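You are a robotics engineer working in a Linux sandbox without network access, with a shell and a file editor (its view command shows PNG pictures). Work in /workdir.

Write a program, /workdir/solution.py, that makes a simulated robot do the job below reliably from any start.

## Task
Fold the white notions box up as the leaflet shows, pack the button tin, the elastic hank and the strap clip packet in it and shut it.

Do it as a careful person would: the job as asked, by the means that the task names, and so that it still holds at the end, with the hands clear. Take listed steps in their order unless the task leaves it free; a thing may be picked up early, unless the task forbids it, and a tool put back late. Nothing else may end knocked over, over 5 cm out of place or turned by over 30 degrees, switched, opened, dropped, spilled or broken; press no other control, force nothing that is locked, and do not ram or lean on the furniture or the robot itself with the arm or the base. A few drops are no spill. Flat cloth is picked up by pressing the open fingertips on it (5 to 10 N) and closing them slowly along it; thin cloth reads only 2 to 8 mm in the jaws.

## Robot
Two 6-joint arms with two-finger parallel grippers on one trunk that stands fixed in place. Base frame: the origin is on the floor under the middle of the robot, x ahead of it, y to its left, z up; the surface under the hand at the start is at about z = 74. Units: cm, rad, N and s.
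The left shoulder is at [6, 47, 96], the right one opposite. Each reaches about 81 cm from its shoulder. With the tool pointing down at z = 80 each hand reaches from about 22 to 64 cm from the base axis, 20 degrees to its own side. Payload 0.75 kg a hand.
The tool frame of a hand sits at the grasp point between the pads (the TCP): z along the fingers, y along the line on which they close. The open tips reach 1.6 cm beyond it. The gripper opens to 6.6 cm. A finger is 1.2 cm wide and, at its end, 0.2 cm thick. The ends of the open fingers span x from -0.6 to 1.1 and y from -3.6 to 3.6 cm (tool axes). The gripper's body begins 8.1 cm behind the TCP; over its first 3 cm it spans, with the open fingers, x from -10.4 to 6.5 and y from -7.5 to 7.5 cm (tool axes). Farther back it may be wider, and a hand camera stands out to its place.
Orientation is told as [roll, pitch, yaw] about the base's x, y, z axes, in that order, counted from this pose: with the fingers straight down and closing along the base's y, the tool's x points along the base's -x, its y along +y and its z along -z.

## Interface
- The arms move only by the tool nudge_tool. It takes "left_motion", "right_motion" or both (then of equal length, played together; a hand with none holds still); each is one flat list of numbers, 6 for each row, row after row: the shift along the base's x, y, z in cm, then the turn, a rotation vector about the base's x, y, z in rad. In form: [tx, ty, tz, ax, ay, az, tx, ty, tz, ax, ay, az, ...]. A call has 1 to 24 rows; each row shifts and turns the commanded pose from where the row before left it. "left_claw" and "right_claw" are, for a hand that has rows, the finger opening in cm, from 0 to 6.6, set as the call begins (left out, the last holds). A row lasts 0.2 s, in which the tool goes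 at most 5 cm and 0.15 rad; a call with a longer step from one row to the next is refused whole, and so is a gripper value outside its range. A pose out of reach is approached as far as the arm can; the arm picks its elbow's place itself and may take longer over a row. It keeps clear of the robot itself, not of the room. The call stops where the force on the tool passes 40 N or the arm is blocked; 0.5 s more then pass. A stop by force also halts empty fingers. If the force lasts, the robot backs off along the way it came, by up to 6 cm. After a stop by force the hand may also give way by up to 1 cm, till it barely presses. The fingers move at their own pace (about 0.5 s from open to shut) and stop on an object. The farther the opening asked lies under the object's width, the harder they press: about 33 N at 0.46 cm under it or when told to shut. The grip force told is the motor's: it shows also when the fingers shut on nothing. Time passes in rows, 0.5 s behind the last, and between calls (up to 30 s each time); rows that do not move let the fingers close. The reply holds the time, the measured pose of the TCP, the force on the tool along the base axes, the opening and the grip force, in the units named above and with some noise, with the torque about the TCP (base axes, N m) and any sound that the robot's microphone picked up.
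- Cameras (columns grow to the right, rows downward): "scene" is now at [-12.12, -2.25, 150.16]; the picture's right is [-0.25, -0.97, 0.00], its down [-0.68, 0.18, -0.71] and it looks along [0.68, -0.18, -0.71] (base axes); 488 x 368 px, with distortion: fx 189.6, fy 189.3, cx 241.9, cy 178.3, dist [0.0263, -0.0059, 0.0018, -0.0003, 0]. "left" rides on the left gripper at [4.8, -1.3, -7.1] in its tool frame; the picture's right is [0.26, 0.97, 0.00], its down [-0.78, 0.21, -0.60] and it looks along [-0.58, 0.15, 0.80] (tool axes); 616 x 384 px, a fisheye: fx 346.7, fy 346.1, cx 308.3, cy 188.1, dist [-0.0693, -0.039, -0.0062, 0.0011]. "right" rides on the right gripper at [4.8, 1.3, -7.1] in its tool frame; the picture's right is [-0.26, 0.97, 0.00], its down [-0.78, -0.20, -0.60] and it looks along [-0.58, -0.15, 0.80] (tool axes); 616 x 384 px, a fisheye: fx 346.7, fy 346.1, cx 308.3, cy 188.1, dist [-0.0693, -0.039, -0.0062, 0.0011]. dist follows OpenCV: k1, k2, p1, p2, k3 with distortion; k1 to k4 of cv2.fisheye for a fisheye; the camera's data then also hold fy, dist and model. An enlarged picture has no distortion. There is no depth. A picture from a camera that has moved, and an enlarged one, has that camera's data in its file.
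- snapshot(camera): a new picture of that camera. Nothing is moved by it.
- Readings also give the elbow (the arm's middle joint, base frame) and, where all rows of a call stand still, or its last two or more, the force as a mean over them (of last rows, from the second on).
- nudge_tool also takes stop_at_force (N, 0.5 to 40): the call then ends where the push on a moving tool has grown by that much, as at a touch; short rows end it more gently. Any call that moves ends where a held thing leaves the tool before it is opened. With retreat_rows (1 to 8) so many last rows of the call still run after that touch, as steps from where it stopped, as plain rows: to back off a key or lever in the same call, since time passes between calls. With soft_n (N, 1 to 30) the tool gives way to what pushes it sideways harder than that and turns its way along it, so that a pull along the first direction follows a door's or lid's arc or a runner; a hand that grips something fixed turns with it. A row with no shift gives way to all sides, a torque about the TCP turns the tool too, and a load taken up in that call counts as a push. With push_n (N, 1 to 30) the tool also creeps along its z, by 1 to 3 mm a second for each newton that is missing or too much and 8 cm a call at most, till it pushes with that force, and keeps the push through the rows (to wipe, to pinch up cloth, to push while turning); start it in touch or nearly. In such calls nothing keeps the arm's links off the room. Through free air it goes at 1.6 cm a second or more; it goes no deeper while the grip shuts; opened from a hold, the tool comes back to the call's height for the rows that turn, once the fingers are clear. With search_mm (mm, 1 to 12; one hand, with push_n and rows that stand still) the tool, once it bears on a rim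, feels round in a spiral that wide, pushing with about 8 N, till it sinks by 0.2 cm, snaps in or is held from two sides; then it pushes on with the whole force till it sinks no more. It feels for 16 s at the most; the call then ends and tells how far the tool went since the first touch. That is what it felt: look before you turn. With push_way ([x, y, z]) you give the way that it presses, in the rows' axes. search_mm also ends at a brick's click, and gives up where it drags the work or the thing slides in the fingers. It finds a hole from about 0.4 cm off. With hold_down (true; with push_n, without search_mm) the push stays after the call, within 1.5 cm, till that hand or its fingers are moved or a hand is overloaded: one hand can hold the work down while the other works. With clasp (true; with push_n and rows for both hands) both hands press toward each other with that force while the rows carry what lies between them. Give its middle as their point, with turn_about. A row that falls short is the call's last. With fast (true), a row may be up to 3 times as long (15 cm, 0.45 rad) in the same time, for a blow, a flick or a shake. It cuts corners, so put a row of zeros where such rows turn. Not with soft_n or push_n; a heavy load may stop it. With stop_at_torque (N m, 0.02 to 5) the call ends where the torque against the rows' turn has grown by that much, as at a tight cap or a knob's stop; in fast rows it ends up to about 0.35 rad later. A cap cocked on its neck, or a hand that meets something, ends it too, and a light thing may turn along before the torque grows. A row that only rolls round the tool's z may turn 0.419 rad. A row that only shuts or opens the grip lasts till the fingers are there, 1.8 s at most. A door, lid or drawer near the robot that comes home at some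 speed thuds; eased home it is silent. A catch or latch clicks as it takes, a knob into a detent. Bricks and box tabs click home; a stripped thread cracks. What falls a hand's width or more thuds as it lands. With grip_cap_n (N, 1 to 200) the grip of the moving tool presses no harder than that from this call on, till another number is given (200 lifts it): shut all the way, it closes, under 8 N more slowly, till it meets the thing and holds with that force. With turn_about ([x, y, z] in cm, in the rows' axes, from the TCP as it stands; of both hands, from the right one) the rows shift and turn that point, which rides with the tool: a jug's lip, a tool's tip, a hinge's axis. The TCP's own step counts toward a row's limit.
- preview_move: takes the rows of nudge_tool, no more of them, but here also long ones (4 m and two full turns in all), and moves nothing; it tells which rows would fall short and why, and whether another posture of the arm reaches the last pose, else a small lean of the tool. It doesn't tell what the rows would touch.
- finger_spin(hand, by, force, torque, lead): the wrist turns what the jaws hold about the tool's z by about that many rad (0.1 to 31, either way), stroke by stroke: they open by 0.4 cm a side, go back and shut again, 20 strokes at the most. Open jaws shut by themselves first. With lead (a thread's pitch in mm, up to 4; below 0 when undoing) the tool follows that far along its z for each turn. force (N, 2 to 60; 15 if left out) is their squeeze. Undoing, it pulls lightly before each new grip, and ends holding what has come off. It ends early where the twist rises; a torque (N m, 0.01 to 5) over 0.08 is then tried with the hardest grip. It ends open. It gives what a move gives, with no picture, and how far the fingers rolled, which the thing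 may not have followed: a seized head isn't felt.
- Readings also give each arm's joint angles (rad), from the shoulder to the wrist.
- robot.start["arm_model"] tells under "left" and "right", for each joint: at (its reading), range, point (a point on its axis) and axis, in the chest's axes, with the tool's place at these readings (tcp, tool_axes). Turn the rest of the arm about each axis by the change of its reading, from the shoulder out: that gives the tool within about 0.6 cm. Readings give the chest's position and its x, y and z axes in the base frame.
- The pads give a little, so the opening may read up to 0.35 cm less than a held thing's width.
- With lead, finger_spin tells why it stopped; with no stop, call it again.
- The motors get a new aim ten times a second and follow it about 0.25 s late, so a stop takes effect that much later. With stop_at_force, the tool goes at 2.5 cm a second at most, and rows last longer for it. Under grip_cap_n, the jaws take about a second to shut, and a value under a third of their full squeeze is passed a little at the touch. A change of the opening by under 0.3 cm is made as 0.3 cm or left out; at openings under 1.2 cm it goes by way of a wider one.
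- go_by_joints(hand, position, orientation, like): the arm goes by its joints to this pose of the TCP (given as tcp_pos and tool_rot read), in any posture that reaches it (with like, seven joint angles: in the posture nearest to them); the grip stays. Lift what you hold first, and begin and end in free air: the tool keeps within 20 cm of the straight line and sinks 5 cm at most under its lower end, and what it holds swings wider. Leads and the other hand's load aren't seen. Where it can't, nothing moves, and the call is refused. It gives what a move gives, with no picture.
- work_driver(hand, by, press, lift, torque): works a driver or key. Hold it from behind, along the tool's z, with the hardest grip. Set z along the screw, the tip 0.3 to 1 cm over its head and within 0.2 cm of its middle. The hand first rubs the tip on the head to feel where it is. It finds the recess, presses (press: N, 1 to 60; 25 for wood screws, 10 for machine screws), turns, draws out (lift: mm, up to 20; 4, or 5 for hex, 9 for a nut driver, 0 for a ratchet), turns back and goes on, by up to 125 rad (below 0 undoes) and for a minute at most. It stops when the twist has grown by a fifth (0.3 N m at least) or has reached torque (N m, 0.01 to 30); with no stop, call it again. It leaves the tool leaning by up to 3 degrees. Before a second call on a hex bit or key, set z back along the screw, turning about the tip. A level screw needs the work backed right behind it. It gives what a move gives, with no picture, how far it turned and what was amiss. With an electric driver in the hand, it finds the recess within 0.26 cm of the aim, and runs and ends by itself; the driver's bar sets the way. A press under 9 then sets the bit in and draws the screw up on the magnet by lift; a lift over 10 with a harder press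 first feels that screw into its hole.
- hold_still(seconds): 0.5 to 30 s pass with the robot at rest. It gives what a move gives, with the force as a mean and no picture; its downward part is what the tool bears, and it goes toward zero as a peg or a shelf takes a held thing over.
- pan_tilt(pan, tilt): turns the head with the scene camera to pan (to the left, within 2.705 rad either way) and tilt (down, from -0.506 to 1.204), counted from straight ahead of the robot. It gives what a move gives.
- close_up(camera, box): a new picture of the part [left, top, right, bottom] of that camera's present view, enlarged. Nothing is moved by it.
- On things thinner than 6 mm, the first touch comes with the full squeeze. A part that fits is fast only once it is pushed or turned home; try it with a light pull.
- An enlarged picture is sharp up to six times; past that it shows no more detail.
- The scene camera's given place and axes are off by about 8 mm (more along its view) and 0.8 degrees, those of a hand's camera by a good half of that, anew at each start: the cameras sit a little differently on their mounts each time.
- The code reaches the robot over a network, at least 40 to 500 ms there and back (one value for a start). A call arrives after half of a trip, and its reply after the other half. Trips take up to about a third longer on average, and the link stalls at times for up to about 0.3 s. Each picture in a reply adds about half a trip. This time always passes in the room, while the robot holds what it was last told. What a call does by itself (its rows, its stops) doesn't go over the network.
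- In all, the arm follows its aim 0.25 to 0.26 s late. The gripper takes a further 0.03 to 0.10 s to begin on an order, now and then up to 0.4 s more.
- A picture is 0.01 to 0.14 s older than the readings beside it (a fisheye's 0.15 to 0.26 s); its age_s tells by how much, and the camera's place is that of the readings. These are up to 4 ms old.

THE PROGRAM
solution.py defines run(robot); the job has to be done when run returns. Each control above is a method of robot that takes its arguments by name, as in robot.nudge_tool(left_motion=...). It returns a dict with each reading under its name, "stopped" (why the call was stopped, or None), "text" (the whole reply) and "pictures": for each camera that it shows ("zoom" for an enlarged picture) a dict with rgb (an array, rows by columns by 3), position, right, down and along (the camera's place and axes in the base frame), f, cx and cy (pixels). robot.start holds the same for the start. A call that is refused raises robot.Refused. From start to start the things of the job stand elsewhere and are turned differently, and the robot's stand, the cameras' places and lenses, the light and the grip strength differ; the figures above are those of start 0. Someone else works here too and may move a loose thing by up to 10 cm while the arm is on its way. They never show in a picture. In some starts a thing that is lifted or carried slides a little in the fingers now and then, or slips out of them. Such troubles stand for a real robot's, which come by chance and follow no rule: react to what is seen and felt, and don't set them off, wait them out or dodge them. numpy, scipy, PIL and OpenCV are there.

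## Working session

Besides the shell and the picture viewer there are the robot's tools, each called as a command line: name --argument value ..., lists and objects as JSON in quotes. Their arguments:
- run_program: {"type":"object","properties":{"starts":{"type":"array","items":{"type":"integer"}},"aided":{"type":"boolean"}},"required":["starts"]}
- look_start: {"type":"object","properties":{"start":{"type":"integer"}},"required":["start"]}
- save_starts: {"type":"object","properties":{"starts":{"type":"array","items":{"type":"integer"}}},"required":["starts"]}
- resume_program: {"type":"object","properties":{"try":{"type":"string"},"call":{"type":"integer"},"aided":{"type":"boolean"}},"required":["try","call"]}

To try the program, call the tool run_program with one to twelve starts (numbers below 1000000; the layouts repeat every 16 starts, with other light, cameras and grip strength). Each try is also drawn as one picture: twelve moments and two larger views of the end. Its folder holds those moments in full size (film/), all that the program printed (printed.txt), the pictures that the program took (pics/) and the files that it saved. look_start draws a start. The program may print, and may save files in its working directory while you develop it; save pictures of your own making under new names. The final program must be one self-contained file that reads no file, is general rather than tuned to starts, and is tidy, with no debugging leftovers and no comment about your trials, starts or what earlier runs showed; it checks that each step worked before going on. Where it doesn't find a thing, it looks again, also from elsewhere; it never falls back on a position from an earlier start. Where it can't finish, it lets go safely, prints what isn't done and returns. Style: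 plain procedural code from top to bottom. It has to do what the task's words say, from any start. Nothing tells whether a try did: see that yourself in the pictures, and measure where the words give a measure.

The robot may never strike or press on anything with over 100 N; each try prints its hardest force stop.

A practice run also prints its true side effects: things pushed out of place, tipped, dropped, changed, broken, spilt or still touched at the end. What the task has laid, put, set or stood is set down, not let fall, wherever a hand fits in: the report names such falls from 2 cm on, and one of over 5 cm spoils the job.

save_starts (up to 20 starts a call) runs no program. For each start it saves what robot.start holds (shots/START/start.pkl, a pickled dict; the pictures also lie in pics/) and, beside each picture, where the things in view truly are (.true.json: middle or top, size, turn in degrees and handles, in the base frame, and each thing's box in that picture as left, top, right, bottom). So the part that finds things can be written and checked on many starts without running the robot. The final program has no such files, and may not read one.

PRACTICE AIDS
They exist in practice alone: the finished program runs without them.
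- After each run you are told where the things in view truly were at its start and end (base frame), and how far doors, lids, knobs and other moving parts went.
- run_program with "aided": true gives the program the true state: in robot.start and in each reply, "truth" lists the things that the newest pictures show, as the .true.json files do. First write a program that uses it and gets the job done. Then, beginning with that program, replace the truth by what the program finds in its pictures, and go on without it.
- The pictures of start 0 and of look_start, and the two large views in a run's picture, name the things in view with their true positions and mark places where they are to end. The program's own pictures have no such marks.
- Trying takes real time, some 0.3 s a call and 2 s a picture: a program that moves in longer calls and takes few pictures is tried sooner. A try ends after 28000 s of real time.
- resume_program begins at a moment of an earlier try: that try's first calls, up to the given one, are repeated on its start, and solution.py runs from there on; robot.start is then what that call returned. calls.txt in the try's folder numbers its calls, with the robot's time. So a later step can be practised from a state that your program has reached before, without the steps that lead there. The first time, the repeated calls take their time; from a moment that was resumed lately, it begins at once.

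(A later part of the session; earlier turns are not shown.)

run_program --starts '[18,23,27,28,40,33,35,36,41,45,47,37]' --aided true

```text
start 18: the program ran to its end; ended at 1025 s after 563 calls; force stops 1, the hardest at 40 N; side effects: none; picture: runs/094_start18/film.png
truly, at the start (base frame, cm): white notions box middle [42.1, -0.1, 74.1], turned 155.0 degrees; button tin middle [33.1, 35.6, 75.0], turned -61.0 degrees; white notions box inside top [42.0, -0.2, 74.3], turned 155.0 degrees; elastic hank middle [45.1, 32.4, 74.9], turned -96.0 degrees; strap clip packet middle [40.7, -38.5, 75.0], turned -81.0 degrees; white notions box right front ear middle [37.4, 14.3, 74.1], turned to -0.0 degrees (shut 90.0, open 0.0); white notions box right back ear middle [28.2, -5.5, 74.1], turned to 0.0 degrees (shut 90.0, open 0.0); white notions box inner wall middle [48.8, 14.2, 74.1], turned to 0.0 degrees (shut 90.0, open 0.0); white notions box wall top middle [47.7, 12.0, 74.1], turned to 0.0 degrees (shut 90.0, open 0.0); white notions box right lid wing middle [24.6, -15.5, 74.1], turned to 0.0 degrees (shut 90.0, open 0.0); white notions box back wall middle [37.5, -9.9, 74.1], turned to -0.0 degrees (shut 90.0, open 0.0); white notions box front wall middle [46.7, 9.7, 74.1], turned to -0.0 degrees (shut 90.0, open 0.0); white notions box right side middle [32.7, 4.3, 74.1], turned to 0.0 degrees (shut 90.0, open 0.0); white notions box lid middle [33.2, -19.2, 74.1], turned to 0.0 degrees (shut 90.0, open 0.0); white notions box left back ear middle [46.9, -14.2, 74.1], turned to 0.0 degrees (shut 90.0, open 0.0); white notions box lid flap middle [29.0, -28.1, 74.1], turned to 0.0 degrees (shut 90.0, open 0.0)
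truly, at the end (base frame, cm): white notions box middle [38.1, 3.4, 74.1], turned -180.0 degrees; button tin middle [35.3, 6.4, 75.3], turned -54.0 degrees; white notions box inside top [38.1, 3.2, 74.3], turned -180.0 degrees; elastic hank middle [41.6, 4.9, 75.2], turned -92.0 degrees; strap clip packet middle [35.3, -0.3, 75.3], turned -1.0 degrees; white notions box lid flap middle [38.1, -26.2, 75.8], turned to 77.6 degrees (shut 90.0, open 0.0); white notions box right lid wing middle [30.6, -18.0, 75.8], turned to 95.5 degrees (shut 90.0, open 0.0); white notions box lid middle [38.1, -17.7, 74.1], turned to 0.0 degrees (shut 90.0, open 0.0); white notions box wall top middle [38.1, 11.8, 78.5], turned to 80.3 degrees (shut 90.0, open 0.0); white notions box front wall middle [38.1, 12.1, 76.3], turned to 89.4 degrees (shut 90.0, open 0.0); white notions box left lid wing middle [45.5, -18.0, 75.8], turned to 100.7 degrees (shut 90.0, open 0.0); white notions box inner wall middle [38.1, 11.4, 76.4], turned to 98.6 degrees (shut 90.0, open 0.0); white notions box left front ear middle [43.6, 11.8, 76.4], turned to 89.5 degrees (shut 90.0, open 0.0); white notions box right back ear middle [32.4, -5.1, 76.3], turned to 85.6 degrees (shut 90.0, open 0.0); white notions box back wall middle [38.1, -7.4, 74.1], turned to 0.0 degrees (shut 90.0, open 0.0); white notions box right side middle [30.0, 3.4, 76.3], turned to 89.9 degrees (shut 90.0, open 0.0)
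truly, parts that move: white notions box right front ear turns from 90 (shut) to 0 (open) degrees: -0 at the start, -62.9 to 141.1 on the way, 89.5 at the end; white notions box right back ear turns from 90 (shut) to 0 (open) degrees: 0 at the start, -62.8 to 144.4 on the way, 85.6 at the end; white notions box inner wall turns from 90 (shut) to 0 (open) degrees: 0 at the start, 0 to 109.4 on the way, 98.6 at the end; white notions box wall top turns from 90 (shut) to 0 (open) degrees: 0 at the start, 0 to 97.8 on the way, 80.3 at the end; white notions box right lid wing turns from 90 (shut) to 0 (open) degrees: 0 at the start, 0 to 160.1 on the way, 95.5 at the end; white notions box back wall turns from 90 (shut) to 0 (open) degrees: -0 at the start, -0.3 to 13.3 on the way, 0 at the end; white notions box front wall turns from 90 (shut) to 0 (open) degrees: -0 at the start, -0.2 to 90.6 on the way, 89.4 at the end; white notions box right side turns from 90 (shut) to 0 (open) degrees: 0 at the start, 0 to 155.7 on the way, 89.9 at the end

start 23: the program ran to its end; ended at 1032 s after 536 calls; force stops 0; side effects: none; picture: runs/094_start23/film.png
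truly, at the start (base frame, cm): white notions box middle [45.2, 8.4, 74.1], turned -164.0 degrees; button tin middle [36.8, 32.0, 75.0], turned -92.0 degrees; white notions box inside top [45.3, 8.2, 74.3], turned -164.0 degrees; elastic hank middle [53.2, 30.5, 74.9], turned -95.0 degrees; strap clip packet middle [47.1, -38.6, 75.0], turned -80.0 degrees; white notions box inner wall middle [41.0, 23.6, 74.1], turned to 0.0 degrees (shut 90.0, open 0.0); white notions box wall top middle [41.6, 21.2, 74.1], turned to -0.0 degrees (shut 90.0, open 0.0); white notions box front wall middle [42.3, 18.8, 74.1], turned to -0.0 degrees (shut 90.0, open 0.0); white notions box right front ear middle [32.3, 16.3, 74.1], turned to -0.0 degrees (shut 90.0, open 0.0); white notions box left front ear middle [52.2, 21.8, 74.1], turned to -0.0 degrees (shut 90.0, open 0.0); white notions box right side middle [35.3, 5.6, 74.1], turned to 0.0 degrees (shut 90.0, open 0.0); white notions box left side middle [55.2, 11.2, 74.1], turned to 0.0 degrees (shut 90.0, open 0.0); white notions box right back ear middle [38.2, -4.7, 74.1], turned to 0.0 degrees (shut 90.0, open 0.0); white notions box right lid wing middle [42.0, -14.7, 74.1], turned to 0.0 degrees (shut 90.0, open 0.0); white notions box back wall middle [48.2, -2.0, 74.1], turned to -0.0 degrees (shut 90.0, open 0.0); white notions box lid middle [50.9, -11.9, 74.1], turned to 0.0 degrees (shut 90.0, open 0.0)
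truly, at the end (base frame, cm): white notions box middle [38.0, 4.1, 74.1], turned 180.0 degrees; button tin middle [34.9, 7.0, 75.3], turned -99.0 degrees; white notions box inside top [38.0, 4.0, 74.3], turned 180.0 degrees; elastic hank middle [41.4, 5.5, 75.2], turned -91.0 degrees; strap clip packet middle [35.4, 0.5, 75.3], turned 0.0 degrees; white notions box wall top middle [38.0, 12.5, 78.5], turned to 82.6 degrees (shut 90.0, open 0.0); white notions box right front ear middle [32.5, 12.5, 76.3], turned to 89.5 degrees (shut 90.0, open 0.0); white notions box front wall middle [38.0, 12.8, 76.3], turned to 89.4 degrees (shut 90.0, open 0.0); white notions box inner wall middle [38.0, 12.1, 76.4], turned to 96.4 degrees (shut 90.0, open 0.0); white notions box lid flap middle [38.0, 11.7, 76.8], turned to 86.8 degrees (shut 90.0, open 0.0); white notions box right side middle [29.8, 4.2, 76.3], turned to 89.4 degrees (shut 90.0, open 0.0); white notions box right lid wing middle [30.2, 3.7, 76.8], turned to 89.4 degrees (shut 90.0, open 0.0); white notions box right back ear middle [32.2, -4.2, 76.3], turned to 89.3 degrees (shut 90.0, open 0.0); white notions box lid middle [38.0, 3.4, 78.5], turned to 92.6 degrees (shut 90.0, open 0.0); white notions box back wall middle [37.9, -4.6, 76.3], turned to 87.1 degrees (shut 90.0, open 0.0); white notions box left back ear middle [43.7, -4.2, 76.3], turned to 89.3 degrees (shut 90.0, open 0.0)
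truly, parts that move: white notions box inner wall turns from 90 (shut) to 0 (open) degrees: 0 at the start, 0 to 110.5 on the way, 96.4 at the end; white notions box wall top turns from 90 (shut) to 0 (open) degrees: -0 at the start, -0 to 97.6 on the way, 82.6 at the end; white notions box front wall turns from 90 (shut) to 0 (open) degrees: -0 at the start, -0.2 to 91 on the way, 89.4 at the end; white notions box right front ear turns from 90 (shut) to 0 (open) degrees: -0 at the start, -27.9 to 143.7 on the way, 89.5 at the end; white notions box left front ear turns from 90 (shut) to 0 (open) degrees: -0 at the start, -26.1 to 146.1 on the way, 89.5 at the end; white notions box right side turns from 90 (shut) to 0 (open) degrees: 0 at the start, -1.8 to 146.5 on the way, 89.4 at the end; white notions box left side turns from 90 (shut) to 0 (open) degrees: 0 at the start, -0.1 to 145.5 on the way, 89.4 at the end; white notions box right back ear turns from 90 (shut) to 0 (open) degrees: 0 at the start, -27.9 to 142.5 on the way, 89.3 at the end

start 27: the program ran to its end; ended at 1006 s after 493 calls; force stops 0; side effects: none; picture: runs/094_start27/film.png
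truly, at the start (base frame, cm): white notions box middle [40.3, 7.7, 74.1], turned -180.0 degrees; button tin middle [30.0, 34.6, 75.0], turned -123.0 degrees; white notions box inside top [40.3, 7.6, 74.3], turned -180.0 degrees; elastic hank middle [44.0, 36.7, 74.9], turned -72.0 degrees; strap clip packet middle [37.7, -32.6, 75.0], turned -78.0 degrees; white notions box right back ear middle [30.1, -3.1, 74.1], turned to 0.0 degrees (shut 90.0, open 0.0); white notions box back wall middle [40.4, -3.1, 74.1], turned to -0.0 degrees (shut 90.0, open 0.0); white notions box right lid wing middle [31.1, -13.7, 74.1], turned to 0.0 degrees (shut 90.0, open 0.0); white notions box lid middle [40.5, -13.4, 74.1], turned to 0.0 degrees (shut 90.0, open 0.0); white notions box inner wall middle [40.3, 23.5, 74.1], turned to 0.0 degrees (shut 90.0, open 0.0); white notions box wall top middle [40.3, 21.1, 74.1], turned to -0.0 degrees (shut 90.0, open 0.0); white notions box right side middle [30.0, 7.7, 74.1], turned to 0.0 degrees (shut 90.0, open 0.0); white notions box left back ear middle [50.7, -3.0, 74.1], turned to 0.0 degrees (shut 90.0, open 0.0); white notions box front wall middle [40.3, 18.6, 74.1], turned to -0.0 degrees (shut 90.0, open 0.0); white notions box left lid wing middle [49.8, -13.6, 74.1], turned to 0.0 degrees (shut 90.0, open 0.0); white notions box left front ear middle [50.6, 18.8, 74.1], turned to -0.0 degrees (shut 90.0, open 0.0)
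truly, at the end (base frame, cm): white notions box middle [38.8, 5.4, 74.1], turned 178.0 degrees; button tin middle [35.8, 8.5, 75.3], turned -88.0 degrees; white notions box inside top [38.8, 5.2, 74.3], turned 178.0 degrees; elastic hank middle [42.4, 6.7, 75.2], turned -93.0 degrees; strap clip packet middle [36.1, 1.8, 75.3], turned -2.0 degrees; white notions box wall top middle [39.1, 13.7, 78.5], turned to 81.8 degrees (shut 90.0, open 0.0); white notions box front wall middle [39.1, 14.0, 76.3], turned to 89.4 degrees (shut 90.0, open 0.0); white notions box inner wall middle [39.1, 13.3, 76.4], turned to 97.2 degrees (shut 90.0, open 0.0); white notions box lid flap middle [39.1, 13.0, 76.1], turned to 88.3 degrees (shut 90.0, open 0.0); white notions box right side middle [30.6, 5.6, 76.3], turned to 89.3 degrees (shut 90.0, open 0.0); white notions box right lid wing middle [31.1, 5.4, 76.5], turned to 89.6 degrees (shut 90.0, open 0.0); white notions box lid middle [38.8, 4.9, 78.1], turned to 92.0 degrees (shut 90.0, open 0.0); white notions box right back ear middle [32.8, -2.8, 76.3], turned to 89.7 degrees (shut 90.0, open 0.0); white notions box back wall middle [38.5, -3.3, 76.3], turned to 90.3 degrees (shut 90.0, open 0.0); white notions box left back ear middle [44.2, -3.2, 76.3], turned to 89.7 degrees (shut 90.0, open 0.0); white notions box left lid wing middle [46.1, 4.8, 76.5], turned to 101.8 degrees (shut 90.0, open 0.0)
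truly, parts that move: white notions box right back ear turns from 90 (shut) to 0 (open) degrees: 0 at the start, -26.3 to 143.4 on the way, 89.7 at the end; white notions box back wall turns from 90 (shut) to 0 (open) degrees: -0 at the start, -0.3 to 90.6 on the way, 90.3 at the end; white notions box right lid wing turns from 90 (shut) to 0 (open) degrees: 0 at the start, 0 to 159.1 on the way, 89.6 at the end; white notions box lid turns from 90 (shut) to 0 (open) degrees: 0 at the start, -0.3 to 92 on the way, 92 at the end; white notions box inner wall turns from 90 (shut) to 0 (open) degrees: 0 at the start, 0 to 110.2 on the way, 97.2 at the end; white notions box wall top turns from 90 (shut) to 0 (open) degrees: -0 at the start, -0 to 97.5 on the way, 81.8 at the end; white notions box right side turns from 90 (shut) to 0 (open) degrees: 0 at the start, 0 to 145.4 on the way, 89.3 at the end; white notions box left back ear turns from 90 (shut) to 0 (open) degrees: 0 at the start, -28.4 to 148.5 on the way, 89.7 at the end

start 28: the program ran to its end; ended at 1251 s after 537 calls; force stops 2, the hardest at 40 N; side effects: none; picture: runs/094_start28/film.png
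truly, at the start (base frame, cm): white notions box middle [39.8, 9.6, 74.1], turned 171.0 degrees; button tin middle [27.3, 34.1, 75.0], turned -101.0 degrees; white notions box inside top [39.8, 9.4, 74.3], turned 171.0 degrees; elastic hank middle [42.6, 35.7, 74.9], turned -93.0 degrees; strap clip packet middle [36.2, -35.6, 75.0], turned -98.0 degrees; white notions box inner wall middle [42.2, 25.2, 74.1], turned to 0.0 degrees (shut 90.0, open 0.0); white notions box wall top middle [41.8, 22.7, 74.1], turned to -0.0 degrees (shut 90.0, open 0.0); white notions box front wall middle [41.5, 20.3, 74.1], turned to -0.0 degrees (shut 90.0, open 0.0); white notions box right front ear middle [31.3, 22.0, 74.1], turned to -0.0 degrees (shut 90.0, open 0.0); white notions box left front ear middle [51.7, 18.9, 74.1], turned to -0.0 degrees (shut 90.0, open 0.0); white notions box right lid wing middle [27.4, -10.2, 74.1], turned to 0.0 degrees (shut 90.0, open 0.0); white notions box right back ear middle [28.0, 0.5, 74.1], turned to 0.0 degrees (shut 90.0, open 0.0); white notions box lid middle [36.7, -11.3, 74.1], turned to 0.0 degrees (shut 90.0, open 0.0); white notions box back wall middle [38.2, -1.1, 74.1], turned to -0.0 degrees (shut 90.0, open 0.0); blue sample shorts middle [60.0, 54.3, 77.1], its own corners (two of the hem, then the upper outer ends) [[55.8, 50.3, 74.1], [68.5, 53.1, 74.2], [65.0, 58.0, 74.1], [51.4, 59.0, 74.1]], the middle of its top edge [60.3, 65.1, 74.4], 23% lying open; white notions box lid flap middle [35.2, -21.0, 74.1], turned to 0.0 degrees (shut 90.0, open 0.0)
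truly, at the end (base frame, cm): white notions box middle [39.9, 5.1, 74.1], turned 175.0 degrees; button tin middle [37.0, 8.4, 75.3], turned -67.0 degrees; white notions box inside top [39.9, 5.0, 74.3], turned 175.0 degrees; elastic hank middle [43.4, 6.5, 75.2], turned -91.0 degrees; white notions box wall top middle [40.6, 13.5, 78.5], turned to 85.7 degrees (shut 90.0, open 0.0); white notions box front wall middle [40.6, 13.8, 76.3], turned to 89.3 degrees (shut 90.0, open 0.0); white notions box inner wall middle [40.5, 13.1, 76.4], turned to 93.3 degrees (shut 90.0, open 0.0); white notions box lid flap middle [40.5, 12.6, 76.5], turned to 86.1 degrees (shut 90.0, open 0.0); white notions box left front ear middle [46.0, 13.0, 76.3], turned to 89.5 degrees (shut 90.0, open 0.0); white notions box right side middle [31.7, 5.8, 76.3], turned to 89.8 degrees (shut 90.0, open 0.0); white notions box right lid wing middle [32.1, 5.3, 76.7], turned to 89.4 degrees (shut 90.0, open 0.0); white notions box lid middle [39.8, 4.4, 78.4], turned to 93.5 degrees (shut 90.0, open 0.0); white notions box right back ear middle [33.5, -2.7, 76.3], turned to 89.3 degrees (shut 90.0, open 0.0); white notions box back wall middle [39.2, -3.6, 76.3], turned to 87.2 degrees (shut 90.0, open 0.0); white notions box left back ear middle [44.9, -3.6, 76.3], turned to 89.3 degrees (shut 90.0, open 0.0); blue sample shorts middle [60.0, 54.3, 77.1], its own corners (two of the hem, then the upper outer ends) [[55.8, 50.3, 74.1], [68.5, 53.1, 74.2], [65.0, 58.0, 74.1], [51.4, 59.0, 74.1]], the middle of its top edge [60.3, 65.1, 74.4], 23% lying open
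truly, parts that move: white notions box inner wall turns from 90 (shut) to 0 (open) degrees: 0 at the start, 0 to 111.3 on the way, 93.3 at the end; white notions box wall top turns from 90 (shut) to 0 (open) degrees: -0 at the start, -0 to 97.6 on the way, 85.7 at the end; white notions box front wall turns from 90 (shut) to 0 (open) degrees: -0 at the start, -0.2 to 90.6 on the way, 89.3 at the end; white notions box right front ear turns from 90 (shut) to 0 (open) degrees: -0 at the start, -57.1 to 143.7 on the way, 89.5 at the end; white notions box left front ear turns from 90 (shut) to 0 (open) degrees: -0 at the start, -27.9 to 152.8 on the way, 89.5 at the end; white notions box right lid wing turns from 90 (shut) to 0 (open) degrees: 0 at the start, 0 to 158.7 on the way, 89.4 at the end; white notions box right back ear turns from 90 (shut) to 0 (open) degrees: 0 at the start, -57.1 to 145.5 on the way, 89.3 at the end; white notions box lid turns from 90 (shut) to 0 (open) degrees: 0 at the start, -0.6 to 93.7 on the way, 93.5 at the end

start 40: the program ran to its end; ended at 1020 s after 498 calls; force stops 0; side effects: none; picture: runs/094_start40/film.png
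truly, at the start (base frame, cm): white notions box middle [42.9, -2.4, 74.1], turned 178.0 degrees; button tin middle [33.9, 27.8, 75.0], turned -95.0 degrees; white notions box inside top [42.9, -2.5, 74.3], turned 178.0 degrees; elastic hank middle [48.0, 32.0, 74.9], turned -64.0 degrees; strap clip packet middle [39.6, -43.8, 75.0], turned -92.0 degrees; white notions box right front ear middle [33.0, 9.1, 74.1], turned to -0.0 degrees (shut 90.0, open 0.0); white notions box inner wall middle [43.5, 13.4, 74.1], turned to 0.0 degrees (shut 90.0, open 0.0); white notions box wall top middle [43.4, 10.9, 74.1], turned to -0.0 degrees (shut 90.0, open 0.0); white notions box right back ear middle [32.2, -12.7, 74.1], turned to 0.0 degrees (shut 90.0, open 0.0); white notions box front wall middle [43.3, 8.5, 74.1], turned to -0.0 degrees (shut 90.0, open 0.0); white notions box right side middle [32.6, -2.0, 74.1], turned to 0.0 degrees (shut 90.0, open 0.0); white notions box right lid wing middle [32.7, -23.4, 74.1], turned to 0.0 degrees (shut 90.0, open 0.0); white notions box back wall middle [42.4, -13.2, 74.1], turned to -0.0 degrees (shut 90.0, open 0.0); white notions box left front ear middle [53.6, 8.3, 74.1], turned to -0.0 degrees (shut 90.0, open 0.0); white notions box lid middle [42.0, -23.5, 74.1], turned to 0.0 degrees (shut 90.0, open 0.0); white notions box left side middle [53.2, -2.8, 74.1], turned to 0.0 degrees (shut 90.0, open 0.0)
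truly, at the end (base frame, cm): white notions box middle [37.6, 3.8, 74.1], turned 178.0 degrees; button tin middle [34.6, 6.9, 75.3], turned -101.0 degrees; white notions box inside top [37.6, 3.7, 74.3], turned 178.0 degrees; elastic hank middle [41.0, 5.2, 75.2], turned -93.0 degrees; strap clip packet middle [34.8, 0.3, 75.3], turned -2.0 degrees; white notions box wall top middle [37.9, 12.2, 78.5], turned to 81.9 degrees (shut 90.0, open 0.0); white notions box front wall middle [37.9, 12.5, 76.3], turned to 89.4 degrees (shut 90.0, open 0.0); white notions box inner wall middle [37.9, 11.8, 76.4], turned to 97.1 degrees (shut 90.0, open 0.0); white notions box lid flap middle [37.9, 11.4, 76.7], turned to 86.5 degrees (shut 90.0, open 0.0); white notions box right side middle [29.5, 4.1, 76.3], turned to 89.4 degrees (shut 90.0, open 0.0); white notions box right lid wing middle [29.9, 3.6, 76.8], turned to 90.0 degrees (shut 90.0, open 0.0); white notions box right back ear middle [31.7, -4.3, 76.3], turned to 89.3 degrees (shut 90.0, open 0.0); white notions box back wall middle [37.4, -4.9, 76.3], turned to 87.1 degrees (shut 90.0, open 0.0); white notions box lid middle [37.6, 3.1, 78.4], turned to 92.9 degrees (shut 90.0, open 0.0); white notions box left back ear middle [43.1, -4.7, 76.3], turned to 89.3 degrees (shut 90.0, open 0.0); white notions box left lid wing middle [45.0, 3.2, 76.8], turned to 101.9 degrees (shut 90.0, open 0.0)
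truly, parts that move: white notions box right front ear turns from 90 (shut) to 0 (open) degrees: -0 at the start, -27 to 143.3 on the way, 89.5 at the end; white notions box inner wall turns from 90 (shut) to 0 (open) degrees: 0 at the start, 0 to 110.3 on the way, 97.1 at the end; white notions box wall top turns from 90 (shut) to 0 (open) degrees: -0 at the start, -0 to 97.4 on the way, 81.9 at the end; white notions box right back ear turns from 90 (shut) to 0 (open) degrees: 0 at the start, -26.9 to 144.8 on the way, 89.3 at the end; white notions box front wall turns from 90 (shut) to 0 (open) degrees: -0 at the start, -0.1 to 90.6 on the way, 89.4 at the end; white notions box right side turns from 90 (shut) to 0 (open) degrees: 0 at the start, 0 to 145.7 on the way, 89.4 at the end; white notions box right lid wing turns from 90 (shut) to 0 (open) degrees: 0 at the start, 0 to 160.6 on the way, 90 at the end; white notions box back wall turns from 90 (shut) to 0 (open) degrees: -0 at the start, -0.3 to 90.6 on the way, 87.1 at the end

start 33: the program ran to its end; ended at 1087 s after 548 calls; force stops 1, the hardest at 40 N; side effects: none; picture: runs/094_start33/film.png
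truly, at the start (base frame, cm): white notions box middle [34.7, 0.9, 74.1], turned 163.0 degrees; button tin middle [28.6, 24.9, 75.0], turned -81.0 degrees; white notions box inside top [34.6, 0.7, 74.3], turned 163.0 degrees; elastic hank middle [42.5, 27.0, 74.9], turned -108.0 degrees; strap clip packet middle [39.1, -45.9, 75.0], turned -84.0 degrees; white notions box back wall middle [31.6, -9.5, 74.1], turned to -0.0 degrees (shut 90.0, open 0.0); white notions box left back ear middle [41.5, -12.4, 74.1], turned to 0.0 degrees (shut 90.0, open 0.0); white notions box right front ear middle [28.0, 14.4, 74.1], turned to -0.0 degrees (shut 90.0, open 0.0); white notions box lid middle [28.6, -19.4, 74.1], turned to 0.0 degrees (shut 90.0, open 0.0); white notions box front wall middle [37.8, 11.3, 74.1], turned to -0.0 degrees (shut 90.0, open 0.0); white notions box wall top middle [38.5, 13.6, 74.1], turned to -0.0 degrees (shut 90.0, open 0.0); white notions box inner wall middle [39.2, 16.0, 74.1], turned to 0.0 degrees (shut 90.0, open 0.0); white notions box left lid wing middle [37.5, -22.3, 74.1], turned to 0.0 degrees (shut 90.0, open 0.0); white notions box right back ear middle [21.7, -6.5, 74.1], turned to 0.0 degrees (shut 90.0, open 0.0); white notions box left side middle [44.6, -2.1, 74.1], turned to 0.0 degrees (shut 90.0, open 0.0); white notions box right side middle [24.8, 3.8, 74.1], turned to 0.0 degrees (shut 90.0, open 0.0)
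truly, at the end (base frame, cm): white notions box middle [38.3, 5.3, 74.1], turned 177.0 degrees; button tin middle [35.2, 8.8, 75.3], turned -90.0 degrees; white notions box inside top [38.2, 5.2, 74.3], turned 177.0 degrees; elastic hank middle [41.7, 6.5, 75.2], turned -95.0 degrees; strap clip packet middle [35.7, 1.8, 75.3], turned -2.0 degrees; white notions box wall top middle [38.6, 13.7, 78.5], turned to 81.1 degrees (shut 90.0, open 0.0); white notions box front wall middle [38.6, 14.0, 76.3], turned to 89.4 degrees (shut 90.0, open 0.0); white notions box inner wall middle [38.6, 13.3, 76.4], turned to 97.8 degrees (shut 90.0, open 0.0); white notions box lid flap middle [38.6, 12.9, 76.1], turned to 85.5 degrees (shut 90.0, open 0.0); white notions box right side middle [30.1, 5.7, 76.3], turned to 89.9 degrees (shut 90.0, open 0.0); white notions box right lid wing middle [30.5, 5.3, 76.5], turned to 89.8 degrees (shut 90.0, open 0.0); white notions box lid middle [38.2, 4.7, 78.1], turned to 94.3 degrees (shut 90.0, open 0.0); blue sample shorts middle [60.0, 44.3, 77.1], its own corners (two of the hem, then the upper outer ends) [[55.8, 40.3, 74.1], [68.5, 43.1, 74.2], [65.0, 48.0, 74.1], [51.4, 49.0, 74.1]], the middle of its top edge [60.3, 55.1, 74.4], 23% lying open; white notions box right back ear middle [32.2, -2.7, 76.3], turned to 89.4 degrees (shut 90.0, open 0.0); white notions box back wall middle [37.9, -3.4, 76.3], turned to 88.0 degrees (shut 90.0, open 0.0); white notions box left back ear middle [43.6, -3.2, 76.3], turned to 89.9 degrees (shut 90.0, open 0.0)
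truly, parts that move: white notions box back wall turns from 90 (shut) to 0 (open) degrees: -0 at the start, -0.2 to 90.6 on the way, 88 at the end; white notions box left back ear turns from 90 (shut) to 0 (open) degrees: 0 at the start, -32.1 to 148.4 on the way, 89.9 at the end; white notions box right front ear turns from 90 (shut) to 0 (open) degrees: -0 at the start, -55.7 to 139.6 on the way, 89.5 at the end; white notions box lid turns from 90 (shut) to 0 (open) degrees: 0 at the start, -0.3 to 94.3 on the way, 94.3 at the end; white notions box front wall turns from 90 (shut) to 0 (open) degrees: -0 at the start, -0.2 to 90.5 on the way, 89.4 at the end; white notions box wall top turns from 90 (shut) to 0 (open) degrees: -0 at the start, -0 to 97.5 on the way, 81.1 at the end; white notions box inner wall turns from 90 (shut) to 0 (open) degrees: 0 at the start, -0.1 to 110.4 on the way, 97.8 at the end; white notions box left lid wing turns from 90 (shut) to 0 (open) degrees: 0 at the start, 0 to 172 on the way, 102.7 at the end

start 35: the program ran to its end; ended at 1035 s after 611 calls; force stops 0; side effects: none; picture: runs/094_start35/film.png
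truly, at the start (base frame, cm): white notions box middle [49.2, 11.4, 74.1], turned 177.0 degrees; button tin middle [38.3, 35.1, 75.0], turned -108.0 degrees; white notions box inside top [49.2, 11.2, 74.3], turned 177.0 degrees; elastic hank middle [54.1, 42.6, 74.9], turned -77.0 degrees; strap clip packet middle [46.3, -27.5, 75.0], turned -84.0 degrees; white notions box right back ear middle [38.4, 1.1, 74.1], turned to 0.0 degrees (shut 90.0, open 0.0); white notions box right lid wing middle [38.8, -9.6, 74.1], turned to 0.0 degrees (shut 90.0, open 0.0); white notions box right side middle [38.9, 11.9, 74.1], turned to 0.0 degrees (shut 90.0, open 0.0); white notions box back wall middle [48.7, 0.5, 74.1], turned to -0.0 degrees (shut 90.0, open 0.0); white notions box lid middle [48.2, -9.7, 74.1], turned to 0.0 degrees (shut 90.0, open 0.0); white notions box inner wall middle [49.9, 27.1, 74.1], turned to 0.0 degrees (shut 90.0, open 0.0); white notions box wall top middle [49.8, 24.7, 74.1], turned to -0.0 degrees (shut 90.0, open 0.0); white notions box right front ear middle [39.4, 22.9, 74.1], turned to -0.0 degrees (shut 90.0, open 0.0); white notions box front wall middle [49.7, 22.2, 74.1], turned to -0.0 degrees (shut 90.0, open 0.0); white notions box lid flap middle [47.7, -19.6, 74.1], turned to 0.0 degrees (shut 90.0, open 0.0); white notions box left front ear middle [60.0, 21.9, 74.1], turned to -0.0 degrees (shut 90.0, open 0.0)
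truly, at the end (base frame, cm): white notions box middle [38.0, 3.2, 74.1], turned -179.0 degrees; button tin middle [35.4, 6.2, 75.3], turned -130.0 degrees; white notions box inside top [38.0, 3.1, 74.3], turned -179.0 degrees; elastic hank middle [41.7, 4.7, 75.2], turned -90.0 degrees; strap clip packet middle [35.6, -0.5, 75.3], turned 2.0 degrees; white notions box lid flap middle [38.5, -26.3, 75.8], turned to 82.0 degrees (shut 90.0, open 0.0); white notions box right lid wing middle [30.8, -18.3, 75.8], turned to 94.0 degrees (shut 90.0, open 0.0); white notions box lid middle [38.4, -17.9, 74.2], turned to -0.0 degrees (shut 90.0, open 0.0); white notions box wall top middle [37.9, 11.6, 78.5], turned to 81.7 degrees (shut 90.0, open 0.0); white notions box right front ear middle [32.4, 11.5, 76.4], turned to 89.5 degrees (shut 90.0, open 0.0); white notions box front wall middle [37.9, 11.9, 76.3], turned to 89.4 degrees (shut 90.0, open 0.0); white notions box left lid wing middle [45.8, -18.1, 75.8], turned to 101.0 degrees (shut 90.0, open 0.0); white notions box inner wall middle [37.9, 11.2, 76.4], turned to 97.2 degrees (shut 90.0, open 0.0); white notions box left front ear middle [43.4, 11.7, 76.4], turned to 89.5 degrees (shut 90.0, open 0.0); white notions box right back ear middle [32.4, -5.4, 76.3], turned to 85.4 degrees (shut 90.0, open 0.0); white notions box back wall middle [38.2, -7.6, 74.1], turned to 0.0 degrees (shut 90.0, open 0.0)
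truly, parts that move: white notions box right back ear turns from 90 (shut) to 0 (open) degrees: 0 at the start, -28.2 to 144.4 on the way, 85.4 at the end; white notions box right lid wing turns from 90 (shut) to 0 (open) degrees: 0 at the start, 0 to 157.6 on the way, 94 at the end; white notions box right side turns from 90 (shut) to 0 (open) degrees: 0 at the start, -1.1 to 146.6 on the way, 88.8 at the end; white notions box back wall turns from 90 (shut) to 0 (open) degrees: -0 at the start, -0.3 to 13.6 on the way, 0 at the end; white notions box lid turns from 90 (shut) to 0 (open) degrees: 0 at the start, -0.4 to 0.3 on the way, -0 at the end; white notions box inner wall turns from 90 (shut) to 0 (open) degrees: 0 at the start, -0.1 to 111.2 on the way, 97.2 at the end; white notions box wall top turns from 90 (shut) to 0 (open) degrees: -0 at the start, -0 to 97.7 on the way, 81.7 at the end; white notions box right front ear turns from 90 (shut) to 0 (open) degrees: -0 at the start, -28.3 to 143.8 on the way, 89.5 at the end

start 36: the program ran to its end; ended at 1015 s after 530 calls; force stops 0; side effects: none; picture: runs/094_start36/film.png
truly, at the start (base frame, cm): white notions box middle [44.3, 12.3, 74.1], turned -169.0 degrees; button tin middle [37.4, 39.1, 75.0], turned -83.0 degrees; white notions box inside top [44.3, 12.1, 74.3], turned -169.0 degrees; elastic hank middle [49.0, 36.9, 74.9], turned -89.0 degrees; strap clip packet middle [45.6, -27.2, 75.0], turned -119.0 degrees; white notions box right back ear middle [36.3, -0.2, 74.1], turned to 0.0 degrees (shut 90.0, open 0.0); white notions box right lid wing middle [39.2, -10.5, 74.1], turned to 0.0 degrees (shut 90.0, open 0.0); white notions box back wall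 middle [46.4, 1.7, 74.1], turned to -0.0 degrees (shut 90.0, open 0.0); white notions box right side middle [34.2, 10.3, 74.1], turned to 0.0 degrees (shut 90.0, open 0.0); white notions box lid middle [48.3, -8.4, 74.1], turned to 0.0 degrees (shut 90.0, open 0.0); white notions box inner wall middle [41.3, 27.8, 74.1], turned to 0.0 degrees (shut 90.0, open 0.0); white notions box wall top middle [41.7, 25.4, 74.1], turned to -0.0 degrees (shut 90.0, open 0.0); white notions box front wall middle [42.2, 22.9, 74.1], turned to -0.0 degrees (shut 90.0, open 0.0); white notions box left front ear middle [52.3, 25.1, 74.1], turned to -0.0 degrees (shut 90.0, open 0.0); white notions box lid flap middle [50.2, -18.1, 74.1], turned to 0.0 degrees (shut 90.0, open 0.0); white notions box right front ear middle [32.1, 21.2, 74.1], turned to -0.0 degrees (shut 90.0, open 0.0)
truly, at the end (base frame, cm): white notions box middle [39.0, 4.5, 74.2], turned 179.0 degrees; button tin middle [36.1, 7.6, 75.4], turned -63.0 degrees; white notions box inside top [39.0, 4.3, 74.3], turned 179.0 degrees; elastic hank middle [42.5, 5.9, 75.2], turned -92.0 degrees; strap clip packet middle [36.0, 0.9, 75.3], turned 178.0 degrees; white notions box wall top middle [39.2, 12.8, 78.4], turned to 95.1 degrees (shut 90.0, open 0.0); white notions box front wall middle [39.2, 13.1, 76.3], turned to 89.3 degrees (shut 90.0, open 0.0); white notions box lid flap middle [39.2, 12.0, 76.9], turned to 86.9 degrees (shut 90.0, open 0.0); white notions box inner wall middle [39.2, 12.4, 76.3], turned to 83.9 degrees (shut 90.0, open 0.0); white notions box right side middle [30.9, 4.7, 76.3], turned to 89.8 degrees (shut 90.0, open 0.0); white notions box right lid wing middle [31.3, 4.3, 76.9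], turned to 89.6 degrees (shut 90.0, open 0.0); white notions box lid middle [39.0, 3.7, 78.5], turned to 92.4 degrees (shut 90.0, open 0.0); white notions box right back ear middle [33.1, -3.7, 76.3], turned to 89.3 degrees (shut 90.0, open 0.0); white notions box back wall middle [38.8, -4.3, 76.3], turned to 87.0 degrees (shut 90.0, open 0.0); white notions box left back ear middle [44.5, -4.0, 76.3], turned to 89.3 degrees (shut 90.0, open 0.0); white notions box left lid wing middle [46.3, 3.9, 76.9], turned to 102.3 degrees (shut 90.0, open 0.0)
truly, parts that move: white notions box right back ear turns from 90 (shut) to 0 (open) degrees: 0 at the start, -29.5 to 143.2 on the way, 89.3 at the end; white notions box right lid wing turns from 90 (shut) to 0 (open) degrees: 0 at the start, 0 to 158.3 on the way, 89.6 at the end; white notions box back wall turns from 90 (shut) to 0 (open) degrees: -0 at the start, -0.3 to 90.6 on the way, 87 at the end; white notions box right side turns from 90 (shut) to 0 (open) degrees: 0 at the start, -3.5 to 146.9 on the way, 89.8 at the end; white notions box lid turns from 90 (shut) to 0 (open) degrees: 0 at the start, -0.4 to 92.6 on the way, 92.4 at the end; white notions box inner wall turns from 90 (shut) to 0 (open) degrees: 0 at the start, 0 to 109.8 on the way, 83.9 at the end; white notions box wall top turns from 90 (shut) to 0 (open) degrees: -0 at the start, -0 to 97.7 on the way, 95.1 at the end; white notions box front wall turns from 90 (shut) to 0 (open) degrees: -0 at the start, -0.1 to 90.7 on the way, 89.3 at the end

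start 41: the program ran to its end; ended at 987 s after 533 calls; force stops 0; side effects: none; picture: runs/094_start41/film.png
truly, at the start (base frame, cm): white notions box middle [46.0, 0.3, 74.1], turned -175.0 degrees; button tin middle [37.5, 26.2, 75.0], turned -77.0 degrees; white notions box inside top [46.0, 0.1, 74.3], turned -175.0 degrees; elastic hank middle [50.0, 26.6, 74.9], turned -110.0 degrees; strap clip packet middle [49.2, -43.3, 75.0], turned -127.0 degrees; white notions box right front ear middle [34.8, 10.4, 74.1], turned to -0.0 degrees (shut 90.0, open 0.0); white notions box inner wall middle [44.6, 16.0, 74.1], turned to 0.0 degrees (shut 90.0, open 0.0); white notions box wall top middle [44.8, 13.5, 74.1], turned to -0.0 degrees (shut 90.0, open 0.0); white notions box right back ear middle [36.7, -11.3, 74.1], turned to 0.0 degrees (shut 90.0, open 0.0); white notions box front wall middle [45.1, 11.1, 74.1], turned to -0.0 degrees (shut 90.0, open 0.0); white notions box right side middle [35.7, -0.6, 74.1], turned to 0.0 degrees (shut 90.0, open 0.0); white notions box right lid wing middle [38.6, -21.9, 74.1], turned to 0.0 degrees (shut 90.0, open 0.0); white notions box back wall middle [47.0, -10.5, 74.1], turned to -0.0 degrees (shut 90.0, open 0.0); white notions box left front ear middle [55.3, 12.2, 74.1], turned to -0.0 degrees (shut 90.0, open 0.0); white notions box lid middle [47.9, -20.8, 74.1], turned to 0.0 degrees (shut 90.0, open 0.0); white notions box left side middle [56.3, 1.2, 74.1], turned to 0.0 degrees (shut 90.0, open 0.0)
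truly, at the end (base frame, cm): white notions box middle [37.9, 5.0, 74.1], turned 179.0 degrees; button tin middle [35.0, 7.8, 75.3], turned -83.0 degrees; white notions box inside top [37.9, 4.9, 74.3], turned 179.0 degrees; elastic hank middle [41.3, 6.1, 75.2], turned -92.0 degrees; strap clip packet middle [35.3, 1.4, 75.3], turned -180.0 degrees; white notions box wall top middle [38.0, 13.4, 78.4], turned to 94.9 degrees (shut 90.0, open 0.0); white notions box front wall middle [38.0, 13.7, 76.3], turned to 89.4 degrees (shut 90.0, open 0.0); white notions box inner wall middle [38.0, 13.0, 76.3], turned to 84.1 degrees (shut 90.0, open 0.0); white notions box lid flap middle [38.0, 12.6, 76.3], turned to 85.3 degrees (shut 90.0, open 0.0); white notions box right side middle [29.7, 5.2, 76.3], turned to 89.8 degrees (shut 90.0, open 0.0); white notions box right lid wing middle [30.2, 4.7, 76.6], turned to 89.5 degrees (shut 90.0, open 0.0); white notions box right back ear middle [32.0, -3.2, 76.3], turned to 89.3 degrees (shut 90.0, open 0.0); white notions box lid middle [37.9, 4.3, 78.2], turned to 94.2 degrees (shut 90.0, open 0.0); white notions box back wall middle [37.7, -3.7, 76.3], turned to 87.2 degrees (shut 90.0, open 0.0); white notions box left back ear middle [43.5, -3.4, 76.3], turned to 89.3 degrees (shut 90.0, open 0.0); white notions box left lid wing middle [45.2, 4.5, 76.6], turned to 102.7 degrees (shut 90.0, open 0.0)
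truly, parts that move: white notions box right front ear turns from 90 (shut) to 0 (open) degrees: -0 at the start, -29.2 to 143.4 on the way, 89.5 at the end; white notions box inner wall turns from 90 (shut) to 0 (open) degrees: 0 at the start, -0.1 to 110.9 on the way, 84.1 at the end; white notions box wall top turns from 90 (shut) to 0 (open) degrees: -0 at the start, -0 to 97.6 on the way, 94.9 at the end; white notions box right back ear turns from 90 (shut) to 0 (open) degrees: 0 at the start, -29.2 to 145.4 on the way, 89.3 at the end; white notions box front wall turns from 90 (shut) to 0 (open) degrees: -0 at the start, -0.2 to 90.6 on the way, 89.4 at the end; white notions box right side turns from 90 (shut) to 0 (open) degrees: 0 at the start, -2.5 to 146.8 on the way, 89.8 at the end; white notions box right lid wing turns from 90 (shut) to 0 (open) degrees: 0 at the start, 0 to 160.5 on the way, 89.5 at the end; white notions box back wall turns from 90 (shut) to 0 (open) degrees: -0 at the start, -0.3 to 90.6 on the way, 87.2 at the end

start 45: the program ran to its end; ended at 1242 s after 573 calls; force stops 0; side effects: none; picture: runs/094_start45/film.png
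truly, at the start (base frame, cm): white notions box middle [45.8, -7.4, 74.1], turned 168.0 degrees; button tin middle [37.2, 25.0, 75.0], turned -90.0 degrees; white notions box inside top [45.8, -7.5, 74.3], turned 168.0 degrees; elastic hank middle [51.2, 21.0, 74.9], turned -116.0 degrees; strap clip packet middle [44.4, -49.0, 75.0], turned -87.0 degrees; white notions box right back ear middle [33.5, -15.8, 74.1], turned to 0.0 degrees (shut 90.0, open 0.0); white notions box right lid wing middle [32.3, -26.4, 74.1], turned to 0.0 degrees (shut 90.0, open 0.0); white notions box back wall middle [43.6, -18.0, 74.1], turned to -0.0 degrees (shut 90.0, open 0.0); white notions box lid middle [41.5, -28.1, 74.1], turned to 0.0 degrees (shut 90.0, open 0.0); white notions box right side middle [35.7, -5.3, 74.1], turned to 0.0 degrees (shut 90.0, open 0.0); white notions box left lid wing middle [50.6, -30.2, 74.1], turned to 0.0 degrees (shut 90.0, open 0.0); white notions box right front ear middle [38.0, 5.5, 74.1], turned to -0.0 degrees (shut 90.0, open 0.0); white notions box lid flap middle [39.5, -37.7, 74.1], turned to 0.0 degrees (shut 90.0, open 0.0); white notions box left back ear middle [53.7, -20.0, 74.1], turned to 0.0 degrees (shut 90.0, open 0.0); white notions box left side middle [55.9, -9.5, 74.1], turned to 0.0 degrees (shut 90.0, open 0.0); white notions box front wall middle [48.0, 3.2, 74.1], turned to -0.0 degrees (shut 90.0, open 0.0)
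truly, at the end (base frame, cm): white notions box middle [39.9, 4.3, 74.1], turned 174.0 degrees; button tin middle [37.1, 8.0, 75.3], turned -70.0 degrees; white notions box inside top [39.8, 4.2, 74.3], turned 174.0 degrees; elastic hank middle [43.3, 5.8, 75.2], turned -99.0 degrees; white notions box wall top middle [40.8, 12.6, 78.5], turned to 82.0 degrees (shut 90.0, open 0.0); white notions box front wall middle [40.8, 13.0, 76.3], turned to 89.4 degrees (shut 90.0, open 0.0); white notions box inner wall middle [40.8, 12.3, 76.4], turned to 97.0 degrees (shut 90.0, open 0.0); white notions box lid flap middle [40.7, 11.9, 76.1], turned to 88.0 degrees (shut 90.0, open 0.0); white notions box left front ear middle [46.2, 12.0, 76.3], turned to 89.5 degrees (shut 90.0, open 0.0); white notions box right side middle [31.7, 5.3, 76.3], turned to 89.3 degrees (shut 90.0, open 0.0); white notions box right lid wing middle [32.2, 4.9, 76.5], turned to 89.3 degrees (shut 90.0, open 0.0); white notions box right back ear middle [33.2, -3.3, 76.3], turned to 89.6 degrees (shut 90.0, open 0.0); white notions box lid middle [39.8, 3.8, 78.1], turned to 92.2 degrees (shut 90.0, open 0.0); white notions box back wall middle [38.9, -4.3, 76.3], turned to 90.1 degrees (shut 90.0, open 0.0); white notions box left back ear middle [44.6, -4.6, 76.3], turned to 89.6 degrees (shut 90.0, open 0.0); white notions box left lid wing middle [47.1, 3.2, 76.5], turned to 102.6 degrees (shut 90.0, open 0.0)
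truly, parts that move: white notions box right back ear turns from 90 (shut) to 0 (open) degrees: 0 at the start, -28.2 to 145.5 on the way, 89.6 at the end; white notions box right lid wing turns from 90 (shut) to 0 (open) degrees: 0 at the start, 0 to 160.2 on the way, 89.3 at the end; white notions box back wall turns from 90 (shut) to 0 (open) degrees: -0 at the start, -0.3 to 90.6 on the way, 90.1 at the end; white notions box lid turns from 90 (shut) to 0 (open) degrees: 0 at the start, -0.4 to 92.2 on the way, 92.2 at the end; white notions box right side turns from 90 (shut) to 0 (open) degrees: 0 at the start, -0.7 to 146.6 on the way, 89.3 at the end; white notions box left lid wing turns from 90 (shut) to 0 (open) degrees: 0 at the start, 0 to 171.8 on the way, 102.6 at the end; white notions box right front ear turns from 90 (shut) to 0 (open) degrees: -0 at the start, -28.2 to 143.6 on the way, 89.5 at the end; white notions box lid flap turns from 90 (shut) to 0 (open) degrees: 0 at the start, -0.1 to 120.3 on the way, 88 at the end

start 47: the program ran to its end; ended at 969 s after 573 calls; force stops 1, the hardest at 40 N; side effects: none; picture: runs/094_start47/film.png
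truly, at the start (base frame, cm): white notions box middle [48.8, 3.1, 74.1], turned 179.0 degrees; button tin middle [37.9, 29.2, 75.0], turned -98.0 degrees; white notions box inside top [48.8, 2.9, 74.3], turned 179.0 degrees; elastic hank middle [51.6, 33.7, 74.9], turned -53.0 degrees; strap clip packet middle [45.3, -38.3, 75.0], turned -67.0 degrees; white notions box right back ear middle [38.2, -7.4, 74.1], turned to 0.0 degrees (shut 90.0, open 0.0); white notions box right front ear middle [38.7, 14.3, 74.1], turned to -0.0 degrees (shut 90.0, open 0.0); white notions box right lid wing middle [38.9, -18.1, 74.1], turned to 0.0 degrees (shut 90.0, open 0.0); white notions box right side middle [38.4, 3.3, 74.1], turned to 0.0 degrees (shut 90.0, open 0.0); white notions box inner wall middle [49.1, 18.9, 74.1], turned to 0.0 degrees (shut 90.0, open 0.0); white notions box wall top middle [49.0, 16.4, 74.1], turned to -0.0 degrees (shut 90.0, open 0.0); white notions box back wall middle [48.5, -7.7, 74.1], turned to -0.0 degrees (shut 90.0, open 0.0); white notions box front wall middle [49.0, 13.9, 74.1], turned to -0.0 degrees (shut 90.0, open 0.0); white notions box lid middle [48.3, -18.0, 74.1], turned to 0.0 degrees (shut 90.0, open 0.0); white notions box lid flap middle [48.1, -27.9, 74.1], turned to 0.0 degrees (shut 90.0, open 0.0); white notions box left back ear middle [58.8, -7.9, 74.1], turned to 0.0 degrees (shut 90.0, open 0.0)
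truly, at the end (base frame, cm): white notions box middle [38.0, 3.8, 74.1], turned -180.0 degrees; button tin middle [35.1, 6.5, 75.3], turned -103.0 degrees; white notions box inside top [38.0, 3.6, 74.3], turned -180.0 degrees; elastic hank middle [41.6, 4.8, 75.2], turned -92.0 degrees; strap clip packet middle [35.5, 0.0, 75.3], turned 0.0 degrees; white notions box lid flap middle [38.1, -25.8, 75.8], turned to 80.0 degrees (shut 90.0, open 0.0); white notions box right lid wing middle [30.5, -17.7, 75.8], turned to 96.2 degrees (shut 90.0, open 0.0); white notions box lid middle [38.0, -17.3, 74.1], turned to 0.0 degrees (shut 90.0, open 0.0); white notions box wall top middle [37.9, 12.1, 78.5], turned to 82.0 degrees (shut 90.0, open 0.0); white notions box right front ear middle [32.5, 12.1, 76.3], turned to 89.5 degrees (shut 90.0, open 0.0); white notions box front wall middle [37.9, 12.5, 76.3], turned to 89.4 degrees (shut 90.0, open 0.0); white notions box left lid wing middle [45.4, -17.6, 75.8], turned to 103.0 degrees (shut 90.0, open 0.0); white notions box inner wall middle [37.9, 11.8, 76.4], turned to 97.0 degrees (shut 90.0, open 0.0); white notions box left front ear middle [43.4, 12.1, 76.4], turned to 89.5 degrees (shut 90.0, open 0.0); white notions box right back ear middle [32.2, -4.8, 76.3], turned to 84.3 degrees (shut 90.0, open 0.0); white notions box right side middle [29.8, 3.8, 76.3], turned to 89.1 degrees (shut 90.0, open 0.0)
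truly, parts that move: white notions box right back ear turns from 90 (shut) to 0 (open) degrees: 0 at the start, -30.4 to 143.8 on the way, 84.3 at the end; white notions box right front ear turns from 90 (shut) to 0 (open) degrees: -0 at the start, -30.4 to 144.8 on the way, 89.5 at the end; white notions box right lid wing turns from 90 (shut) to 0 (open) degrees: 0 at the start, 0 to 161.2 on the way, 96.2 at the end; white notions box right side turns from 90 (shut) to 0 (open) degrees: 0 at the start, -1.2 to 146.9 on the way, 89.1 at the end; white notions box inner wall turns from 90 (shut) to 0 (open) degrees: 0 at the start, 0 to 109.6 on the way, 97 at the end; white notions box wall top turns from 90 (shut) to 0 (open) degrees: -0 at the start, -0 to 97.6 on the way, 82 at the end; white notions box back wall turns from 90 (shut) to 0 (open) degrees: -0 at the start, -0.3 to 13.8 on the way, -0 at the end; white notions box front wall turns from 90 (shut) to 0 (open) degrees: -0 at the start, -0.2 to 90.6 on the way, 89.4 at the end

start 37: the program ran to its end; ended at 949 s after 510 calls; force stops 1, the hardest at 44 N; side effects: none; picture: runs/094_start37/film.png
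truly, at the start (base frame, cm): white notions box middle [43.3, -1.1, 74.1], turned 147.0 degrees; button tin middle [33.3, 27.3, 75.0], turned -81.0 degrees; white notions box inside top [43.2, -1.3, 74.3], turned 147.0 degrees; elastic hank middle [47.2, 28.3, 74.9], turned -91.0 degrees; strap clip packet middle [45.1, -40.9, 75.0], turned -66.0 degrees; white notions box back wall middle [37.5, -10.2, 74.1], turned to -0.0 degrees (shut 90.0, open 0.0); white notions box lid middle [31.9, -18.9, 74.1], turned to 0.0 degrees (shut 90.0, open 0.0); white notions box right lid wing middle [23.9, -14.1, 74.1], turned to 0.0 degrees (shut 90.0, open 0.0); white notions box right back ear middle [28.8, -4.6, 74.1], turned to 0.0 degrees (shut 90.0, open 0.0); white notions box left lid wing middle [39.6, -24.2, 74.1], turned to 0.0 degrees (shut 90.0, open 0.0); white notions box left back ear middle [46.2, -15.7, 74.1], turned to 0.0 degrees (shut 90.0, open 0.0); white notions box lid flap middle [26.6, -27.2, 74.1], turned to 0.0 degrees (shut 90.0, open 0.0); white notions box right side middle [34.6, 4.4, 74.1], turned to 0.0 degrees (shut 90.0, open 0.0); white notions box left side middle [52.0, -6.7, 74.1], turned to 0.0 degrees (shut 90.0, open 0.0); white notions box right front ear middle [40.6, 13.7, 74.1], turned to -0.0 degrees (shut 90.0, open 0.0); white notions box front wall middle [49.2, 8.0, 74.1], turned to -0.0 degrees (shut 90.0, open 0.0)
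truly, at the end (base frame, cm): white notions box middle [38.8, 4.2, 74.1], turned 176.0 degrees; button tin middle [36.0, 7.1, 75.3], turned -92.0 degrees; white notions box inside top [38.8, 4.0, 74.3], turned 176.0 degrees; elastic hank middle [42.1, 6.0, 75.2], turned -95.0 degrees; strap clip packet middle [35.8, 0.7, 75.3], turned -4.0 degrees; white notions box wall top middle [39.3, 12.5, 78.5], turned to 89.3 degrees (shut 90.0, open 0.0); white notions box front wall middle [39.3, 12.8, 76.3], turned to 89.3 degrees (shut 90.0, open 0.0); white notions box inner wall middle [39.3, 12.1, 76.3], turned to 89.7 degrees (shut 90.0, open 0.0); white notions box lid flap middle [39.3, 11.7, 76.5], turned to 86.0 degrees (shut 90.0, open 0.0); white notions box left front ear middle [44.8, 12.1, 76.3], turned to 89.5 degrees (shut 90.0, open 0.0); white notions box right side middle [30.6, 4.7, 76.3], turned to 89.5 degrees (shut 90.0, open 0.0); white notions box right lid wing middle [31.0, 4.3, 76.7], turned to 89.2 degrees (shut 90.0, open 0.0); white notions box right back ear middle [32.5, -3.8, 76.3], turned to 89.3 degrees (shut 90.0, open 0.0); white notions box lid middle [38.7, 3.5, 78.3], turned to 93.6 degrees (shut 90.0, open 0.0); white notions box back wall middle [38.2, -4.6, 76.3], turned to 87.2 degrees (shut 90.0, open 0.0); white notions box left back ear middle [43.9, -4.5, 76.3], turned to 89.3 degrees (shut 90.0, open 0.0)
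truly, parts that move: white notions box back wall turns from 90 (shut) to 0 (open) degrees: -0 at the start, -0.3 to 90.6 on the way, 87.2 at the end; white notions box lid turns from 90 (shut) to 0 (open) degrees: 0 at the start, -0.4 to 93.6 on the way, 93.6 at the end; white notions box right lid wing turns from 90 (shut) to 0 (open) degrees: 0 at the start, 0 to 158.2 on the way, 89.2 at the end; white notions box right back ear turns from 90 (shut) to 0 (open) degrees: 0 at the start, -27.9 to 143.4 on the way, 89.3 at the end; white notions box left lid wing turns from 90 (shut) to 0 (open) degrees: 0 at the start, 0 to 172 on the way, 102.9 at the end; white notions box left back ear turns from 90 (shut) to 0 (open) degrees: 0 at the start, -30.6 to 148.7 on the way, 89.3 at the end; white notions box lid flap turns from 90 (shut) to 0 (open) degrees: 0 at the start, 0 to 125.6 on the way, 86 at the end; white notions box right side turns from 90 (shut) to 0 (open) degrees: 0 at the start, -0.1 to 146.2 on the way, 89.5 at the end
```

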